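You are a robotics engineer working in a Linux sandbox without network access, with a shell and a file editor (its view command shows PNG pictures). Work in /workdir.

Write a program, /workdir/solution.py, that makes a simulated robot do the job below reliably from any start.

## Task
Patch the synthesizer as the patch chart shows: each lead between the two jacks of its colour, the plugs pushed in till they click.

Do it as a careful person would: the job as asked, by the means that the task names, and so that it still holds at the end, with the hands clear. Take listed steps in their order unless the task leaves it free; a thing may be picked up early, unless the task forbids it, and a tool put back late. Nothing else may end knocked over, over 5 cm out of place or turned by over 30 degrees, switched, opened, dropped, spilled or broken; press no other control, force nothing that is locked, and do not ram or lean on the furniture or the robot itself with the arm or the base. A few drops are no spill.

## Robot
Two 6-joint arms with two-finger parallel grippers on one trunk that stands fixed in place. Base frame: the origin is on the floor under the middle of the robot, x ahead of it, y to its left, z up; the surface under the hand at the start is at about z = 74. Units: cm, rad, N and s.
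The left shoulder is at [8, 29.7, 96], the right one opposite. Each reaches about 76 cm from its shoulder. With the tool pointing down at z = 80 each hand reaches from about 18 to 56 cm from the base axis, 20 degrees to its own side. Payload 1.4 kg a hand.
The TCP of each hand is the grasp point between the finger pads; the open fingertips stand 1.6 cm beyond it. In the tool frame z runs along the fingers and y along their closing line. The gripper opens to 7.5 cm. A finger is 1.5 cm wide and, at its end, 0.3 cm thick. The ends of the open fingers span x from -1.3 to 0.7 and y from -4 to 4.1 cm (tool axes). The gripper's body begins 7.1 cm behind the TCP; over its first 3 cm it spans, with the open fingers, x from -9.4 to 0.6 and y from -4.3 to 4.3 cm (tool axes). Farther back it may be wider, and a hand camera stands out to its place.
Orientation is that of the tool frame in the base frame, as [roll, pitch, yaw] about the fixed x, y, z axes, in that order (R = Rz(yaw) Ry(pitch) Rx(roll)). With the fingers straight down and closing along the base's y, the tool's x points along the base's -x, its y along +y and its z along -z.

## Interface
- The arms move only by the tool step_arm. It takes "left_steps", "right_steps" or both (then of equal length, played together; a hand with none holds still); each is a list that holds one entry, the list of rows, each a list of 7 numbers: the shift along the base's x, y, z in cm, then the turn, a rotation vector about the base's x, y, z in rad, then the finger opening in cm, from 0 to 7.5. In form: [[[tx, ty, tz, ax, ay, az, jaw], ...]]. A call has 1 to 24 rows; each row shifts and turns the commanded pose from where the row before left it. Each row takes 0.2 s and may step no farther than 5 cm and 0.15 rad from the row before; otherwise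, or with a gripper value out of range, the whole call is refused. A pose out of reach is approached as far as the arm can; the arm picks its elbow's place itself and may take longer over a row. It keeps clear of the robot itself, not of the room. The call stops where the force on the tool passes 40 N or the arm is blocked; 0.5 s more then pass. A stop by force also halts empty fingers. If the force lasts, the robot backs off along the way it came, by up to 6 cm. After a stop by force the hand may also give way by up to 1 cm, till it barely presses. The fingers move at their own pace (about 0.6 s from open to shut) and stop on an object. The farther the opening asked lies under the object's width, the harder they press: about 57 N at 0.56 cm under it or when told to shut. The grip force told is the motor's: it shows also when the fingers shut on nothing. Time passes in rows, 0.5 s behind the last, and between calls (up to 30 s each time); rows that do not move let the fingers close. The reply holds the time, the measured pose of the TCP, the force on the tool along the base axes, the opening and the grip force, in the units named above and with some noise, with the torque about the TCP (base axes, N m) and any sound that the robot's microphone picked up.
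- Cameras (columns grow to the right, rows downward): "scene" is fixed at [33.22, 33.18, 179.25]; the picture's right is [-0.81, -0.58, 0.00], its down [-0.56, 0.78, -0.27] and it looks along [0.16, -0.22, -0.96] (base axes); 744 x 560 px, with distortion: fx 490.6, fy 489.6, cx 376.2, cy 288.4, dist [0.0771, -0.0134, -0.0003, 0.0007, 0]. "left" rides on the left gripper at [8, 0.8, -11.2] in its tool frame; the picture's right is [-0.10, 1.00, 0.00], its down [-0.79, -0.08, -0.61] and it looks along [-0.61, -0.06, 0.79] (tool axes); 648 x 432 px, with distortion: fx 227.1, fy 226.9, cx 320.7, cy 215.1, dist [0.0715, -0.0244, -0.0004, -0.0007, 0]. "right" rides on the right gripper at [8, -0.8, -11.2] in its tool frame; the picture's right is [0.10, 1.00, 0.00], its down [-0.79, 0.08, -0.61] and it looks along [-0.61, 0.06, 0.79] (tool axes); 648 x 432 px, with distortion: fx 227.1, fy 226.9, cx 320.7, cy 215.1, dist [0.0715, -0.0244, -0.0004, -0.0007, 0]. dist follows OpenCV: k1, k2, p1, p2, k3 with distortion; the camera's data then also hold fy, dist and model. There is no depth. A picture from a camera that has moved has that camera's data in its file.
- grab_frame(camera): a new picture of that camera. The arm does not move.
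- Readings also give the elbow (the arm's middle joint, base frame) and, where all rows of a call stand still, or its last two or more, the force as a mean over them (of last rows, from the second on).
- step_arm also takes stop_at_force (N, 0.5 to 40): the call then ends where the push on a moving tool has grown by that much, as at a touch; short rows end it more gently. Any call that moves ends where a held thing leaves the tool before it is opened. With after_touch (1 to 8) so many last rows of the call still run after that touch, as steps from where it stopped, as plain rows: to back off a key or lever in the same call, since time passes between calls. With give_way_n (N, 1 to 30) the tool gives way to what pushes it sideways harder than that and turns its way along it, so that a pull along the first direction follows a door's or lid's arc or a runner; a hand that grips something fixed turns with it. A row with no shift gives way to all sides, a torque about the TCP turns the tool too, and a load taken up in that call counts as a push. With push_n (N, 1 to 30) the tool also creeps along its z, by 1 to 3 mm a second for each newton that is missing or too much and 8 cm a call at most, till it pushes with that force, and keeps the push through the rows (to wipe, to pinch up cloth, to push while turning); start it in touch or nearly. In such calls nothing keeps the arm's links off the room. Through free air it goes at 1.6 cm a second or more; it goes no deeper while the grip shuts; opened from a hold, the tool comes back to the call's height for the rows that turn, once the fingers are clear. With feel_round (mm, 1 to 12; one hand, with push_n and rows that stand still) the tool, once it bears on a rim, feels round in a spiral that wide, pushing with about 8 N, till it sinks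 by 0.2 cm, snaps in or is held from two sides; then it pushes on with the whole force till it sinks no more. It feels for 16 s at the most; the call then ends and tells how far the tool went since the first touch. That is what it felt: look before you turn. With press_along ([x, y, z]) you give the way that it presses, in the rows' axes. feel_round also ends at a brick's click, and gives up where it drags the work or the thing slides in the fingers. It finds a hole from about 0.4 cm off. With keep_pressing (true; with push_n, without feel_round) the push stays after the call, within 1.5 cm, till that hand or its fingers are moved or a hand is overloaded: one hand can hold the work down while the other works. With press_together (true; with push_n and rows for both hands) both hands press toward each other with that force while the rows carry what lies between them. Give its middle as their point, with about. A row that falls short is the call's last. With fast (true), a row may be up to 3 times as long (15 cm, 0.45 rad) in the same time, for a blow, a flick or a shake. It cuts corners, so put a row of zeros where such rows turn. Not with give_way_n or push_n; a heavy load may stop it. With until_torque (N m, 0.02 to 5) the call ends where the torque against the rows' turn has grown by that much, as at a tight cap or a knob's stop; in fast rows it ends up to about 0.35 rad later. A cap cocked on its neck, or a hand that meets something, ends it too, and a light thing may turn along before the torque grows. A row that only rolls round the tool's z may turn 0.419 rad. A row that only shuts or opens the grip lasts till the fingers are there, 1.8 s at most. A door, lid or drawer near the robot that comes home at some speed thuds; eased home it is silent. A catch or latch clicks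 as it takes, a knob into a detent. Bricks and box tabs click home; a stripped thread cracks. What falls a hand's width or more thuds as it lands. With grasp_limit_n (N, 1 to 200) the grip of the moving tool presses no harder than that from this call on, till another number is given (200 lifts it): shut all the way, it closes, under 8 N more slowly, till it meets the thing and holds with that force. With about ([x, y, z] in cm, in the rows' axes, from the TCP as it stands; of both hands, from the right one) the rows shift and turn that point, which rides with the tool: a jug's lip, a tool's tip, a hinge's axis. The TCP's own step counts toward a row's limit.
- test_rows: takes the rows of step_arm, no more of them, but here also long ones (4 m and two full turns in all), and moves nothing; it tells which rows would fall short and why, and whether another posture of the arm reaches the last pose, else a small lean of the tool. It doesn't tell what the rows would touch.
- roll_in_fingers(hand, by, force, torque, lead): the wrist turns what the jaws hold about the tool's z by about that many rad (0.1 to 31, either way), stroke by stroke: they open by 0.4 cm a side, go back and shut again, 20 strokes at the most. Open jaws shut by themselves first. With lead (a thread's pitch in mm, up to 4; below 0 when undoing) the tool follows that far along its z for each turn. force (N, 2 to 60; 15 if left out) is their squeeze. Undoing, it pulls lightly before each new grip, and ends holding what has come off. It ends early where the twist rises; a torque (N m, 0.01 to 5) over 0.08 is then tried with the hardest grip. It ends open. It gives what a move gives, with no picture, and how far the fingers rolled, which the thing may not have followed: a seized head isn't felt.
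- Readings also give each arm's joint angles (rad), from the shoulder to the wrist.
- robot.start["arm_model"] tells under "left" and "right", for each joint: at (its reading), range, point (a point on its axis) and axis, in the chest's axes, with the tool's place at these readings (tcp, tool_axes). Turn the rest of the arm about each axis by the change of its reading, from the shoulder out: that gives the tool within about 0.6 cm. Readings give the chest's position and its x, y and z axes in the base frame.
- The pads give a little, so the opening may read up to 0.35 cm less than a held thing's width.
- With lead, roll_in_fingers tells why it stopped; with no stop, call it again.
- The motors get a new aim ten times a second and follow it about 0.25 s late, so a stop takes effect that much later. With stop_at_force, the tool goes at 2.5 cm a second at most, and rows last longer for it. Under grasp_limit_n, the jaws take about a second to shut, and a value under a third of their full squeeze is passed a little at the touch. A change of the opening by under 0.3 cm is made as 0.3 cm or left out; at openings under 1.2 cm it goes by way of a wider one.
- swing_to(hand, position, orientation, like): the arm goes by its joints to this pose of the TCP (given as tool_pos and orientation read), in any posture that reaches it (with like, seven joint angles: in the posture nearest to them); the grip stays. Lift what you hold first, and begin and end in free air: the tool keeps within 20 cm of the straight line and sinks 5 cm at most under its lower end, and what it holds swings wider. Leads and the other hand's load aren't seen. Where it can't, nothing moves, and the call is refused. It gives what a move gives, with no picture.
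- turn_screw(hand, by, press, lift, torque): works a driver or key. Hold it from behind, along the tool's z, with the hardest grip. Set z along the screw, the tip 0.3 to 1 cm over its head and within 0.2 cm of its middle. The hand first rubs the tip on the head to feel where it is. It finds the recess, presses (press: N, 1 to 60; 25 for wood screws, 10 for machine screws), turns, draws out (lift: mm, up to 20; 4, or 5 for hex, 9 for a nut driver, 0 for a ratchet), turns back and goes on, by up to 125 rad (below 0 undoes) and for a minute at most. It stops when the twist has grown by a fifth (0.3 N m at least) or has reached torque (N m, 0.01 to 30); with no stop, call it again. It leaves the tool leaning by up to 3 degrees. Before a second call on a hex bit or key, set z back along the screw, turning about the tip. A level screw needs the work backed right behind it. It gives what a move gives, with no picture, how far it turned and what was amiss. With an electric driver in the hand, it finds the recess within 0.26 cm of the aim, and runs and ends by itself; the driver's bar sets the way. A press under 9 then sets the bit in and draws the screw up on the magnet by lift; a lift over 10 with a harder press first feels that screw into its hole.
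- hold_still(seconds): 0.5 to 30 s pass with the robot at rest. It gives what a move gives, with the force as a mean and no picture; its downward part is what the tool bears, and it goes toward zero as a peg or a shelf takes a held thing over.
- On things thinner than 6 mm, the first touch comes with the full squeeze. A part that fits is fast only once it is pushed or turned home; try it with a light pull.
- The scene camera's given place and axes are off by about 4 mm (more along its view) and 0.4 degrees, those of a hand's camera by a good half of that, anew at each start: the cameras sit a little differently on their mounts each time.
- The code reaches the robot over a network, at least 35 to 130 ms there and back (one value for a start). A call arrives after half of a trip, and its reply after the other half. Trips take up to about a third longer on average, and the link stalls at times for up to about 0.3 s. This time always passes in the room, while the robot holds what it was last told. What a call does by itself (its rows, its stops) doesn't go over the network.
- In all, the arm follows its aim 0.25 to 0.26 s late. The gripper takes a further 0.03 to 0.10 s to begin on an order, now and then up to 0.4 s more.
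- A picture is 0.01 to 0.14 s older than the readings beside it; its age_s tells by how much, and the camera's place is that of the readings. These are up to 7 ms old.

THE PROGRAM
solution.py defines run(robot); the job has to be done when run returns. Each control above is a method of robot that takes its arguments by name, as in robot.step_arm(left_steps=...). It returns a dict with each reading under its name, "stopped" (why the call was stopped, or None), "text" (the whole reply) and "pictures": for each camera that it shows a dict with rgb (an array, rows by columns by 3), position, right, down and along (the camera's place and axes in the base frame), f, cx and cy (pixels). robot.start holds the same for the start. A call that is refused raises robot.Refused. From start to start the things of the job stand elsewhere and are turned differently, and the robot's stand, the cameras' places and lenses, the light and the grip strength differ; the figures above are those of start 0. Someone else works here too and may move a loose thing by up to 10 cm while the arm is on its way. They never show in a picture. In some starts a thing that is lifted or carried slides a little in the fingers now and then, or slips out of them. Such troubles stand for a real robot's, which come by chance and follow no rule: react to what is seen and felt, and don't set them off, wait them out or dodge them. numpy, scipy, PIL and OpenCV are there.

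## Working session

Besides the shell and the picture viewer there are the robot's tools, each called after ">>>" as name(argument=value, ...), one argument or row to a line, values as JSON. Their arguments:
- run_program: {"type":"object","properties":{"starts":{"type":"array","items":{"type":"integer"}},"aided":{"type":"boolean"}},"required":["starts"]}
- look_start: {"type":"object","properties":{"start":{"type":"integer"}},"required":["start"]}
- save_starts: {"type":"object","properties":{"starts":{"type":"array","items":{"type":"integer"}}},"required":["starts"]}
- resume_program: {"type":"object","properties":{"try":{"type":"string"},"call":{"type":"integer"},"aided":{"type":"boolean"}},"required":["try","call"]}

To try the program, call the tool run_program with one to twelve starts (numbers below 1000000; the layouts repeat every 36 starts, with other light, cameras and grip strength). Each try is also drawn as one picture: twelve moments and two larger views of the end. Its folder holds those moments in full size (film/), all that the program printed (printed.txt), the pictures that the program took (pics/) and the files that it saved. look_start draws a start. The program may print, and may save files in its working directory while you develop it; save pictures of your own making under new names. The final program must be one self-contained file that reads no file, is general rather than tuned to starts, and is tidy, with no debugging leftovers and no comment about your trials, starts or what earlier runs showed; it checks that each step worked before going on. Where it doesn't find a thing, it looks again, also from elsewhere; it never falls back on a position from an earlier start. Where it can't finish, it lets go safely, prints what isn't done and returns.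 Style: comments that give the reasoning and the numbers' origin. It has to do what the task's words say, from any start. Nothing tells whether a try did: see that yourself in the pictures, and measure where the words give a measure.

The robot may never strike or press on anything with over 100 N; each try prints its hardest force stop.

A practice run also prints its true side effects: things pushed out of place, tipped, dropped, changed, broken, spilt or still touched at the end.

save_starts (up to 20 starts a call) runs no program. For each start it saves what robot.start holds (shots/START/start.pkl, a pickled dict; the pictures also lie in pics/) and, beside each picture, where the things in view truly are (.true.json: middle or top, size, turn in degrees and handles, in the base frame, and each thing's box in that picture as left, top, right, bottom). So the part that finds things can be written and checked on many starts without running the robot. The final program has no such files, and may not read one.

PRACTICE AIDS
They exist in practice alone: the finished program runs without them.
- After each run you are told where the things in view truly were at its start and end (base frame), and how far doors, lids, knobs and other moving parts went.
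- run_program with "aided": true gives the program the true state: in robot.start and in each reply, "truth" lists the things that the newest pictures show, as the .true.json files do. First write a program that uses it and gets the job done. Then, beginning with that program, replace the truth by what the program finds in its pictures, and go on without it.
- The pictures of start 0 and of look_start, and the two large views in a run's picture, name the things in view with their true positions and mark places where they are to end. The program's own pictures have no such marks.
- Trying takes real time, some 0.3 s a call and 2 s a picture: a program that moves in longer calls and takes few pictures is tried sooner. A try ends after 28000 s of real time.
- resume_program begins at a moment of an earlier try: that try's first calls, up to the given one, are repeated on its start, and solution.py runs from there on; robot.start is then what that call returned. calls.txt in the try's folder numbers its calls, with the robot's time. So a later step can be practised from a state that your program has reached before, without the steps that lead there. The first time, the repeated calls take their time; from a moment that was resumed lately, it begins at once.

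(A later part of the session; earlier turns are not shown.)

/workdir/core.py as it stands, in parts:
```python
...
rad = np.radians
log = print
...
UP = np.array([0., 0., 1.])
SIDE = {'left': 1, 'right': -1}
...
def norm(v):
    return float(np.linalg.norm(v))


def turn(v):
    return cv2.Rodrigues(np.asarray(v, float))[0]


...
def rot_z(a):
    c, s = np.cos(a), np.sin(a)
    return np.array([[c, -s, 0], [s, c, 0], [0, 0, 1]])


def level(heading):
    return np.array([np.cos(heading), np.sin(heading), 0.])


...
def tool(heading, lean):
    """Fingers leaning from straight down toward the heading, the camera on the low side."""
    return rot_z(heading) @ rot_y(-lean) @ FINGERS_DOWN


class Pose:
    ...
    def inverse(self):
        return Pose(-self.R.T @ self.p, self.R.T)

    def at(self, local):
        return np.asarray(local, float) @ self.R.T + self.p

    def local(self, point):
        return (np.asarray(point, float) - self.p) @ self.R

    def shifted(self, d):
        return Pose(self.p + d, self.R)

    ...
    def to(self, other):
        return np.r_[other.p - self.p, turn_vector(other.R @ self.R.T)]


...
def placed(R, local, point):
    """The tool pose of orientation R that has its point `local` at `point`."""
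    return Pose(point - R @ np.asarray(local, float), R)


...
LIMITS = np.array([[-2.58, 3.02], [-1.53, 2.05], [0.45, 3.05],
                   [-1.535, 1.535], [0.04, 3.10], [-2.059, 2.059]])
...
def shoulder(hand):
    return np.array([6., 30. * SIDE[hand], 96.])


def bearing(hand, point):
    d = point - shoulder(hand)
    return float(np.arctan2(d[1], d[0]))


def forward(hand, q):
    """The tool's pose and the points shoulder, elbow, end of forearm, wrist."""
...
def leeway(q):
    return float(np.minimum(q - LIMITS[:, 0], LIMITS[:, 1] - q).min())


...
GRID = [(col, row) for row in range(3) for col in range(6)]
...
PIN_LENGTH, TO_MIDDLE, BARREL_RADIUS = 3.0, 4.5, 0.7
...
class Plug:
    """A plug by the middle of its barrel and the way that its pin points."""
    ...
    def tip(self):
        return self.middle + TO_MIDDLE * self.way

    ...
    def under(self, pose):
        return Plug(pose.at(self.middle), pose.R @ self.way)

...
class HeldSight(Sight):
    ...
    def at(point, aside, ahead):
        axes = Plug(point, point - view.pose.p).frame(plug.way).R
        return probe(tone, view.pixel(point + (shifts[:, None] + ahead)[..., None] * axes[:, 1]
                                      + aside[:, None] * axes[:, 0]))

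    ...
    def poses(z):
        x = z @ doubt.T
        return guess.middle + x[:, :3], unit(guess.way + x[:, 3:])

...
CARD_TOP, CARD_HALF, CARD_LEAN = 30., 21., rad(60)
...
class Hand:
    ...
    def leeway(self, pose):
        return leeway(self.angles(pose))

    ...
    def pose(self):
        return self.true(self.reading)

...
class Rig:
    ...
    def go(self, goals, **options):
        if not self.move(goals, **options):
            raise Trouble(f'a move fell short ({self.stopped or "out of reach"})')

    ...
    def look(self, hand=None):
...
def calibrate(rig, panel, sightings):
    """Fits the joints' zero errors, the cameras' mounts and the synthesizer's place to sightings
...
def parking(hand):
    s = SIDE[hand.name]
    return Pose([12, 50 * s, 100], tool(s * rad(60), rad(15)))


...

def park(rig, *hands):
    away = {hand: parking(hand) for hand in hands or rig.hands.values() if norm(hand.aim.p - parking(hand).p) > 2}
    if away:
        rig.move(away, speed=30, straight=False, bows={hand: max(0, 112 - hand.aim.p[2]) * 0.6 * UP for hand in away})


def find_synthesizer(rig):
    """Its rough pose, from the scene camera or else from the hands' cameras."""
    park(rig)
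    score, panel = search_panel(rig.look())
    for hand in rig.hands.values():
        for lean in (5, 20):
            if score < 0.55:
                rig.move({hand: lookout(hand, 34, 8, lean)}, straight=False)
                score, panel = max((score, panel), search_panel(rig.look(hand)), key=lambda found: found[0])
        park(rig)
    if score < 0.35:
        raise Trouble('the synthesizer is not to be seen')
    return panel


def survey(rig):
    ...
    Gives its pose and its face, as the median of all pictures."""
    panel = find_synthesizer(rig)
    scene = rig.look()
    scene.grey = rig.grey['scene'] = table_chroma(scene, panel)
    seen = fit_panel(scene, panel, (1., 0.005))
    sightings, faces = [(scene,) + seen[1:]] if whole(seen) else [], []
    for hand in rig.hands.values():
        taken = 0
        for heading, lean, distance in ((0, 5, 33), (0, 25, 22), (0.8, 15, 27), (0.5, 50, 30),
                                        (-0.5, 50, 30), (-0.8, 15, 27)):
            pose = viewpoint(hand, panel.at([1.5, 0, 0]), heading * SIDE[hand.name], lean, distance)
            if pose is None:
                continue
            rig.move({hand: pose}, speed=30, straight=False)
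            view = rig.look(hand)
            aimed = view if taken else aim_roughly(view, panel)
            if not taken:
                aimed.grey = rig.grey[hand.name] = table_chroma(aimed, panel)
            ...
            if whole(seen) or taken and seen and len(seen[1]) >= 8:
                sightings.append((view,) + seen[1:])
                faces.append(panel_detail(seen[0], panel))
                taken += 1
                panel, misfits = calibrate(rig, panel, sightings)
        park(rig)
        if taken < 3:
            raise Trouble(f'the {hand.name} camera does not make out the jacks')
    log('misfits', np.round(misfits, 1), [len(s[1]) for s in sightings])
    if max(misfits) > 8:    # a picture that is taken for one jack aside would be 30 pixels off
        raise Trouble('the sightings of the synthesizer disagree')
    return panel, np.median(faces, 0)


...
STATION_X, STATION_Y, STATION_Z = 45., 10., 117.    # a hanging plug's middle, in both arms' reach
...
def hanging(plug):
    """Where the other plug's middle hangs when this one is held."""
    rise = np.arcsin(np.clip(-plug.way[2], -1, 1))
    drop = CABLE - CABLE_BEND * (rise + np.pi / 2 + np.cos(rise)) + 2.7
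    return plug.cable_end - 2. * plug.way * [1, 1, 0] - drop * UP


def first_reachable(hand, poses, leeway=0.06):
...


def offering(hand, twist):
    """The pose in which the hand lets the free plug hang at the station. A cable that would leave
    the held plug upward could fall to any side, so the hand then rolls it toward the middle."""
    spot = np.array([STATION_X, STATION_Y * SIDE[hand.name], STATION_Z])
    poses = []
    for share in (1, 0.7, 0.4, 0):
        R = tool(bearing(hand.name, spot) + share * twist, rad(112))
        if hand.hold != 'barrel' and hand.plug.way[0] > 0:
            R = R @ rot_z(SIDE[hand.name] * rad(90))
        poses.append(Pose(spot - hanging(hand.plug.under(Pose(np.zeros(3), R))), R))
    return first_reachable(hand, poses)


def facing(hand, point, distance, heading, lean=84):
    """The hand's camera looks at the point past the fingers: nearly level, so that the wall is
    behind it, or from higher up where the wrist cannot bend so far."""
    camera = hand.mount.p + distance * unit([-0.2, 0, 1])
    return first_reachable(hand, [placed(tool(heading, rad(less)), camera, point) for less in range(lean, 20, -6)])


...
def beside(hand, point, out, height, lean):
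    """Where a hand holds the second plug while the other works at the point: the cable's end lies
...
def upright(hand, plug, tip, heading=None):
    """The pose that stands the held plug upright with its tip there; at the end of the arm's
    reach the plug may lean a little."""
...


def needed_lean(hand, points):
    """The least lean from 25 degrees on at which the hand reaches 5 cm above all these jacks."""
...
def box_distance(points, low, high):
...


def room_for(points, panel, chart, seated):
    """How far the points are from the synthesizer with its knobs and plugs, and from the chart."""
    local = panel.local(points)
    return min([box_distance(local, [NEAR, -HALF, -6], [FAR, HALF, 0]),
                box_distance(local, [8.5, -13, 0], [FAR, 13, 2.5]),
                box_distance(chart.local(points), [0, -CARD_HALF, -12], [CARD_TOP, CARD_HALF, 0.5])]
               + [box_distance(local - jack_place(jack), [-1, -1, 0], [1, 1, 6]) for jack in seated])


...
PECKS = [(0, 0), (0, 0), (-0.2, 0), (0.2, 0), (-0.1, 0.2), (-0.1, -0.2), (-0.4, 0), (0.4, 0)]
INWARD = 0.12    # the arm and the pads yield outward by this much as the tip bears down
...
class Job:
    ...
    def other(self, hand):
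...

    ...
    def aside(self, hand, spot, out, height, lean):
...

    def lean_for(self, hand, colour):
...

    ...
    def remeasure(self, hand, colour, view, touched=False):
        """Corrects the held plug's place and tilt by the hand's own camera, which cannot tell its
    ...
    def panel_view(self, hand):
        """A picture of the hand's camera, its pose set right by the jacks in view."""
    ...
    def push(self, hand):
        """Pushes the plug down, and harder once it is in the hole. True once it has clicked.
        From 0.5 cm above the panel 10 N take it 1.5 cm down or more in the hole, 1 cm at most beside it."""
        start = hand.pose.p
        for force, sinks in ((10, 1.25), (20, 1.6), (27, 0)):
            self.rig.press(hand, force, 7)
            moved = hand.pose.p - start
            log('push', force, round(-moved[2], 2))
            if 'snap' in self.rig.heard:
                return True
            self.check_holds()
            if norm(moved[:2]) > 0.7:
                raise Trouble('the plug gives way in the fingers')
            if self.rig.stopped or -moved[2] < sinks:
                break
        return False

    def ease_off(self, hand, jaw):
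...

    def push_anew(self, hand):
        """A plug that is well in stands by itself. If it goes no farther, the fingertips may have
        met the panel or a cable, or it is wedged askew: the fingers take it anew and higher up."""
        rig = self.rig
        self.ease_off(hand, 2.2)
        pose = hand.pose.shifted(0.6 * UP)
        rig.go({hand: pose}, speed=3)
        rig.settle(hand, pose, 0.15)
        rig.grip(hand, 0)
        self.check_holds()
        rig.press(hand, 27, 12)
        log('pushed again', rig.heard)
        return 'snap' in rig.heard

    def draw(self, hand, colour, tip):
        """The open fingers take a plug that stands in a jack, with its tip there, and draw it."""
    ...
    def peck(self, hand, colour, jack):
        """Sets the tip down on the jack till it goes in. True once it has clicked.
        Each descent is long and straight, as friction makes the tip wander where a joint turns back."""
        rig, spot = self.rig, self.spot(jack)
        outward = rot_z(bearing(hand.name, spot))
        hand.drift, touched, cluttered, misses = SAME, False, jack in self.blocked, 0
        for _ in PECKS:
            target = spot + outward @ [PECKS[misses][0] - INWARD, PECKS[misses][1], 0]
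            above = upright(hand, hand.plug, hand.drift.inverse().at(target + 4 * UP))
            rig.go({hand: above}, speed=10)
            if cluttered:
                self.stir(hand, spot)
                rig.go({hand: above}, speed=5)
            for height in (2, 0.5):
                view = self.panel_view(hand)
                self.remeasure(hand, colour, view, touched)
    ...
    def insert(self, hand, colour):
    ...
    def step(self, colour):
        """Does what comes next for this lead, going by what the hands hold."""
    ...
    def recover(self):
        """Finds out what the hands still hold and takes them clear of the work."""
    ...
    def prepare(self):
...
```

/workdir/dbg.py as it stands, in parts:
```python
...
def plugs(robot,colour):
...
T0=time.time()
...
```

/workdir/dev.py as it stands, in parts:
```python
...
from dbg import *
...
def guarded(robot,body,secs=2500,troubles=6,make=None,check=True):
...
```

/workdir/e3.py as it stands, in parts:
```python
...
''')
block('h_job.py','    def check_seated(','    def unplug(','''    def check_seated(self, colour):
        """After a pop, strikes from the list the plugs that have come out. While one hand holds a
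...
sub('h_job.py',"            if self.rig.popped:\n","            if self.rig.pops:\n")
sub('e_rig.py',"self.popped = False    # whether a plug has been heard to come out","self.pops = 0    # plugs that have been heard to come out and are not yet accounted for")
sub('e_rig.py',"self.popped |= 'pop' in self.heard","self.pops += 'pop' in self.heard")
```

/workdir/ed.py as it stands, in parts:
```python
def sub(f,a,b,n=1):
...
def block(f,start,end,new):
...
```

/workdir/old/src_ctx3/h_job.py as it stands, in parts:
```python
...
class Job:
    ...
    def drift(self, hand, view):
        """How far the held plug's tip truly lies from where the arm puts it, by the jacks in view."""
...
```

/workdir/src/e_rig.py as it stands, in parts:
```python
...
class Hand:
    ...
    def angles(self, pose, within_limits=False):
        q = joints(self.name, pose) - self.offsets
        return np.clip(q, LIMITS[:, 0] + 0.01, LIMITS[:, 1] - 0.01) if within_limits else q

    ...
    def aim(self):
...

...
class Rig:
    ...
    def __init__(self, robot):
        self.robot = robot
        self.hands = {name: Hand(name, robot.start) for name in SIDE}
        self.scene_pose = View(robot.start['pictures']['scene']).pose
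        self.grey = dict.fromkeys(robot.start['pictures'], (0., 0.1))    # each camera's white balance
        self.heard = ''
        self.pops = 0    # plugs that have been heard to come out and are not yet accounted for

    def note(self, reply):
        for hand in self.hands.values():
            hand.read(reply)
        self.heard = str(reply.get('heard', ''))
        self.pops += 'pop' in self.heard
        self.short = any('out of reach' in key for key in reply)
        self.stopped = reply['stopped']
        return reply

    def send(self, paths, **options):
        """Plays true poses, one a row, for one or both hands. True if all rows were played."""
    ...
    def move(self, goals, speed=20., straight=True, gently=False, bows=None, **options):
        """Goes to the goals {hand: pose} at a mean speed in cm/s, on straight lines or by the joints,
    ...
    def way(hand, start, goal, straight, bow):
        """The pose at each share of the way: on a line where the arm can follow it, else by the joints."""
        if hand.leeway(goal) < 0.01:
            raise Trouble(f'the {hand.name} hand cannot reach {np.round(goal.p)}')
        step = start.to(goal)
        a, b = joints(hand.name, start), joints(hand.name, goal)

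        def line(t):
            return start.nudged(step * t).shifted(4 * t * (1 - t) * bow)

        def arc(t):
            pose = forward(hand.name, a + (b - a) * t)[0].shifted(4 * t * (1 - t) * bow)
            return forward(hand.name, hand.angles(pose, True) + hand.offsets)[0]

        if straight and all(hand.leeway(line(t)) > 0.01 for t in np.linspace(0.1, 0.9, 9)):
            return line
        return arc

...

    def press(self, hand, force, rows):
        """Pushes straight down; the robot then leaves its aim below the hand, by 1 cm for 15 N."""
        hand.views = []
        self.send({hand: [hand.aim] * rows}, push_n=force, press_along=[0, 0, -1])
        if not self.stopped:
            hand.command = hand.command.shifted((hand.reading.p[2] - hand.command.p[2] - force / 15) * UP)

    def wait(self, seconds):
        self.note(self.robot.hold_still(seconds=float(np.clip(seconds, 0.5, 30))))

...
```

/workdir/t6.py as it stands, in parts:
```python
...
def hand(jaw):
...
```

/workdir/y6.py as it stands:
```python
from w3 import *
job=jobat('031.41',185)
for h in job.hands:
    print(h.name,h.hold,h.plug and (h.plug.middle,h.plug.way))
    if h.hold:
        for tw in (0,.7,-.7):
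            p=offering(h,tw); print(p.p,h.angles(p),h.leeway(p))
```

```bash
cd /workdir && cat > e1.py <<'E'
from ed import *
# joint arcs
block('e_rig.py',"        def arc(t):","        if straight and all(",'''        def arc(t):
            # Raised by the shoulder alone, the other joints stay within their ranges.
            q, hump = a + (b - a) * t, 4 * t * (1 - t) * bow
            q[1] -= hump[2] / max(norm((forward(hand.name, q)[0].p - shoulder(hand.name))[:2]), 35)
            return forward(hand.name, q)[0].shifted(hump * [1, 1, 0])

''')
sub('e_rig.py',"LIMITS[:, 0] + 0.01, LIMITS[:, 1] - 0.01","LIMITS[:, 0] + 0.02, LIMITS[:, 1] - 0.02")
sub('e_rig.py',"""        self.heard = ''
        self.pops = 0    # plugs that have been heard to come out and are not yet accounted for
""","""        self.clicked = False    # whether a click has been heard since this was last cleared
        self.pops = 0           # plugs that have been heard to come out and are not yet accounted for
""")
sub('e_rig.py',"""        self.heard = str(reply.get('heard', ''))
        self.pops += 'pop' in self.heard
""","""        heard = str(reply.get('heard', ''))
        self.clicked |= 'snap' in heard
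        self.pops += 'pop' in heard
""")
block('e_rig.py',"    def press(self","    def wait(",'''    def press(self, hand, force, rows, rocking=None):
        """Pushes straight down, through the poses `rocking` if given. The robot then leaves its
        aim below the hand, by 1 cm for 15 N."""
        hand.views = []
        self.send({hand: rocking or [hand.aim] * rows}, push_n=force, press_along=[0, 0, -1])
        if not self.stopped:
            hand.command = hand.command.shifted((hand.reading.p[2] - hand.command.p[2] - force / 15) * UP)

''')
block('f_calib.py',"def park(rig","def find_synth",'''def park(rig, *hands):
    for _ in range(3):
        away = {hand: parking(hand) for hand in hands or rig.hands.values()
                if norm(hand.aim.p - parking(hand).p) > 2}
        bows = {hand: max(0, 112 - hand.aim.p[2]) * 0.6 * UP for hand in away}
        if not away or rig.move(away, speed=30, straight=False, bows=bows):
            break


''')
sub('f_calib.py',"""((0, 5, 33), (0, 25, 22), (0.8, 15, 27), (0.5, 50, 30),
                                        (-0.5, 50, 30), (-0.8, 15, 27)):""","((0, 5, 33), (0, 25, 22), (0.8, 15, 27), (0.5, 50, 30), (-0.5, 50, 30)):")
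sub('f_calib.py',"""    log('misfits',""","""    if max(misfits) > 3.5:    # in some postures a joint's play lies the other way
        del sightings[int(np.argmax(misfits))]
        panel, misfits = calibrate(rig, panel, sightings)
    log('misfits',""")
block('g_plan.py',"    spot = np.array([STATION_X","def facing",'''    poses = []
    for nearer in (0, 3, 6):
        spot = np.array([STATION_X - nearer, STATION_Y * SIDE[hand.name], STATION_Z - nearer / 2])
        for share in (1, 0.7, 0.4, 0):
            R = tool(bearing(hand.name, spot) + share * twist, rad(112))
            if hand.hold != 'barrel' and hand.plug.way[0] > 0:
                R = R @ rot_z(SIDE[hand.name] * rad(90))
            poses.append(Pose(spot - hanging(hand.plug.under(Pose(np.zeros(3), R))), R))
    return first_reachable(hand, poses)


''')
sub('g_plan.py','''and from the chart."""''','''from the chart, and
    from the zone round the robot's mast that its arms keep out of."""''')
sub('g_plan.py',"""                box_distance(chart.local(points), [0, -CARD_HALF, -12], [CARD_TOP, CARD_HALF, 0.5])]""",
"""                box_distance(chart.local(points), [0, -CARD_HALF, -12], [CARD_TOP, CARD_HALF, 0.5]),
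                np.linalg.norm(points[:, :2], axis=1).min() - 12]""")
sub('h_job.py',"            if 'snap' in self.rig.heard:","            if self.rig.clicked:")
sub('h_job.py',"""        log('pushed again', rig.heard)
        return 'snap' in rig.heard""","""        log('pushed again', rig.clicked)
        return rig.clicked""")
sub('h_job.py',"        for _ in PECKS:\n","        rig.clicked = False\n        for _ in PECKS:\n")
E
python3 e1.py && ./build.sh && grep -n "heard" core.py; python3 y6.py; ls shots | head -50 | tr '\n' ' '; cat shots/0/pics/000_scene.true.json 2>/dev/null | head -c 700; ls shots/0 shots/0/pics
```

```text
854:        self.clicked = False    # whether a click has been heard since this was last cleared
855:        self.pops = 0           # plugs that have been heard to come out and are not yet accounted for
860:        heard = str(reply.get('heard', ''))
861:        self.clicked |= 'snap' in heard
862:        self.pops += 'pop' in heard
1865:        heard = rig.pops if len(free) == 2 else 0
1867:            if doubt[jack] > (-0.1 if rank < heard else 0.5):
left across (array([-0.07,  0.  ,  1.01]), array([-0.91, -0.  ,  0.42]))
[ 41.4   10.33 147.84] [ 0.51 -0.01  0.86  0.33  1.56 -0.02] 0.4083625537019137
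[ 41.33   9.87 147.84] [ 0.9   0.22  0.73 -0.1   2.53 -0.65] 0.2776333534369058
[ 41.76  10.64 147.84] [ 0.12  0.22  0.73 -0.1   0.6   0.6 ] 0.2776333534369058
right None None
0 1 10 11 12 13 14 15 16 17 18 19 2 20 21 22 23 24 25 26 27 28 29 3 30 31 32 33 34 35 4 5 6 7 8 9 {"time_s": 0.0, "things": [{"name": "red patch lead", "centre": [48.6, -35.2, 74.3], "corners": [[46.0, -29.4, 74.7], [46.4, -39.6, 74.2], [52.4, -38.1, 74.2], [50.2, -29.1, 74.7]], "top_z": 74.7, "box": [473, 131, 511, 171]}, {"name": "red plug", "centre": [45.8, -26.0, 74.7], "size": [1.4, 1.4, 7.2], "yaw": -27.0, "tilt": 90, "foot_top_z": [74.0, 75.4], "box": [472, 170, 490, 195]}, {"name": "red plug", "centre": [49.9, -25.7, 74.7], "size": [1.4, 1.4, 7.2], "yaw": -56.0, "tilt": 90, "foot_top_z": [74.0, 75.4], "box": [457, 162, 473, 187]}, {"name": "yellow patch lead", "centre": [42.4, 32.2, 74.3], "corners": [[38.8, 26.3, 74.7], [42.9, 25.3, 74.7], [45.2, 37.1, 74.2], [42.3, 37.6, 74.2]]shots/0:
pics
start.pkl

shots/0/pics:
000_left.json
000_left.png
000_left.true.json
000_right.json
000_right.png
000_right.true.json
000_scene.json
000_scene.png
000_scene.true.json
```

```bash
cd /workdir && cat > exp1.py <<'E'
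from dev import *
def probe_body(job,robot,k):
    rig=job.rig
    for h in job.hands:
        s=SIDE[h.name]; park(rig,job.other(h))
        rig.go({h:Pose([32,6*s,100],tool(0,0))},straight=False)
        for y,z,yaw in [(yy,zz,ya) for yy in (8,0,-8) for zz in (76,86) for ya in (0,-s*1.0,-s*2.0,s*0.8)]:
            goal=Pose([28,y*s,z],tool(yaw,0)); c=forward(h.name,h.angles(goal))[0]
            if h.leeway(goal)<0.05: continue
            rows=[[*map(float,h.command.to(c)),2.8]]+[[-1,0,0,0,0,0,2.8]]*20
            r=robot.test_rows(**{h.name+'_steps':[rows]})
            print('PROBE',h.name,y*s,z,yaw,r['text'][:420].replace('\n',' | '))
    park(rig)
def tz(job,robot,hand,colour):
    job.rig.look(hand); p=plugs(robot,colour); return p[0][2] if p else None
def rescue(job,hand,name,spot):
    rig=job.rig; aim=hand.aim
    for amp in (0.6,1.):
        aim=hand.aim
        angles=np.arange(1,10)*2*np.pi/8
        if name=='shift': rig.press(hand,22,0,[aim.shifted(0.6*amp*level(a)) for a in angles]+[aim]*2)
        if name=='tilt':
            pivot=hand.pose.local(hand.drift.inverse().at(spot))
            rig.press(hand,22,0,[placed(turn(rad(6)*amp*level(a))@aim.R,pivot,aim.at(pivot)) for a in angles]+[aim]*2)
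        if name=='give':
            rig.send({hand:[aim]*11},push_n=22 if amp<1 else 27,press_along=[0,0,-1],give_way_n=1.5)
            hand.command=hand.reading.shifted(-22/15*UP)
        print('  rescue',name,amp,rig.clicked,hand.pose.p,rig.stopped)
        if rig.clicked: return
def trial(job,robot,hand,colour,jack,rng,n):
    rig=job.rig; spot=job.spot(jack); helper=job.other(hand)
    rig.go({hand: upright(hand, hand.plug, spot + 9 * UP), helper: job.aside(helper, spot, 16, 87.5, 10)})
    tilt=rng.normal(size=3)*[1,1,0]*rad(2.5); outward = rot_z(bearing(hand.name, spot)); touched=False; rig.clicked=False; out=[]
    for misses in range(8):
        target = spot + outward @ [PECKS[misses][0] - INWARD, PECKS[misses][1], 0]
        above = upright(hand, hand.plug, hand.drift.inverse().at(target + 4 * UP))
        above = placed(turn(tilt)@above.R,hand.plug.tip,above.at(hand.plug.tip))
        rig.go({hand: above}, speed=10)
        for height in (2, 0.5):
            view = job.panel_view(hand); job.remeasure(hand, colour, view, touched)
            rig.go({hand: hand.aim.shifted(target + height * UP - view.tool.at(hand.plug.tip))}, speed=5)
        tr=[t for t in robot.truth if t['name']==colour+' plug']; tr=min(tr,key=lambda t:t['centre'][2]) if tr else {}
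        if job.push(hand): out.append('direct'); break
        view = job.panel_view(hand); tip = view.tool.at(hand.plug.tip); depth = spot[2]-tip[2]
        p=plugs(robot,colour); true=82.8-p[0][2] if p else np.nan
        if depth>0.5 or true>0.3:
            out.append(f'stall {depth:.2f} true {true:.1f}')
            for name in rng.permutation(['shift','tilt','give']):
                z=hand.pose.p[2]; rescue(job,hand,name,spot); out.append(f'{name}:{"OK" if rig.clicked else round(z-hand.pose.p[2],1)}')
                if rig.clicked: break
            break
        out.append(f'miss {depth:.2f}/{true:.1f}')
        ray = tip - view.pose.p; hand.plug = Plug(hand.plug.middle + np.clip(depth, -0.45, 0.45) * ray / ray[2] @ view.tool.R, hand.plug.way); touched=True
    if rig.clicked:
        zs=[tz(job,robot,hand,colour)]
        if zs[0] and zs[0]>79.85: rig.press(hand,27,7); zs.append(tz(job,robot,hand,colour))
        job.ease_off(hand,2.8); job.draw(hand,colour,spot-PIN_LENGTH*UP) if n%3==0 and False else None
        zs.append(tz(job,robot,hand,colour)); out.append(f'z {zs}')
        job.draw(hand,colour,spot-PIN_LENGTH*UP)
    else:
        rig.press(hand,1,4); rig.go({hand:hand.aim.shifted(5*UP)},speed=3)
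    sy=[t['centre'] for t in robot.truth if 'synth' in t['name']]
    print('TRIAL',jack,'tilt',np.degrees(tilt@outward)[:2].round(0),'true',tr.get('tilt'),' '.join(out),sy)
def body(job,k):
    robot=job.rig.robot; rng=np.random.default_rng(k)
    job.prepare()
    if k==49: probe_body(job,robot,k)
    colour='blue' if k==49 else ('green','orange','red')[k%3]
    for _ in range(14):
        holds={h.hold:h for h in job.hands}
        if 'barrel' in holds and 'pin' in holds: break
        try: core.mark(job,colour); job.step(colour); job.troubles=0
        except Trouble as t: print('lead:',t); job.troubles+=1; job.recover()
    hand=holds['barrel']; helper=job.other(hand); rig=job.rig
    spot=job.spot(job.patch[colour][0]); heading=bearing(hand.name,spot)
    rig.go({hand: Pose(spot + 45 * UP - 4 * level(heading), tool(heading, rad(80))), helper: beside(helper, spot, 8, 106, 70)})
    rig.go({hand: placed(tool(heading, rad(45)), hand.plug.tip, spot + 19 * UP), helper: beside(helper, spot, 12, 92, 35)})
    jacks=[j for j in GRID if needed_lean(hand,[job.spot(j)])<=job.lean_for(hand,colour)+0.02 and norm(job.spot(j)-spot)<11]
    n=0
    while time.time()-T0<1750:
        try: trial(job,robot,hand,colour,jacks[rng.integers(len(jacks))],rng,n)
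        except Trouble as t:
            print('TRIAL trouble',t); job.recover()
            if not hand.hold: break
        n+=1
E
cat > solution.py <<'E'
import sys; sys.path.insert(0,'/workdir')
from exp1 import *
def run(robot): guarded(robot,body,secs=1800,troubles=5)
E
python3 -c "import solution"; grep -n "PANEL_Z\s*=\|^PANEL_Z" core.py | head -3
```

```text
203:PANEL_Z = TABLE + 5.1
```

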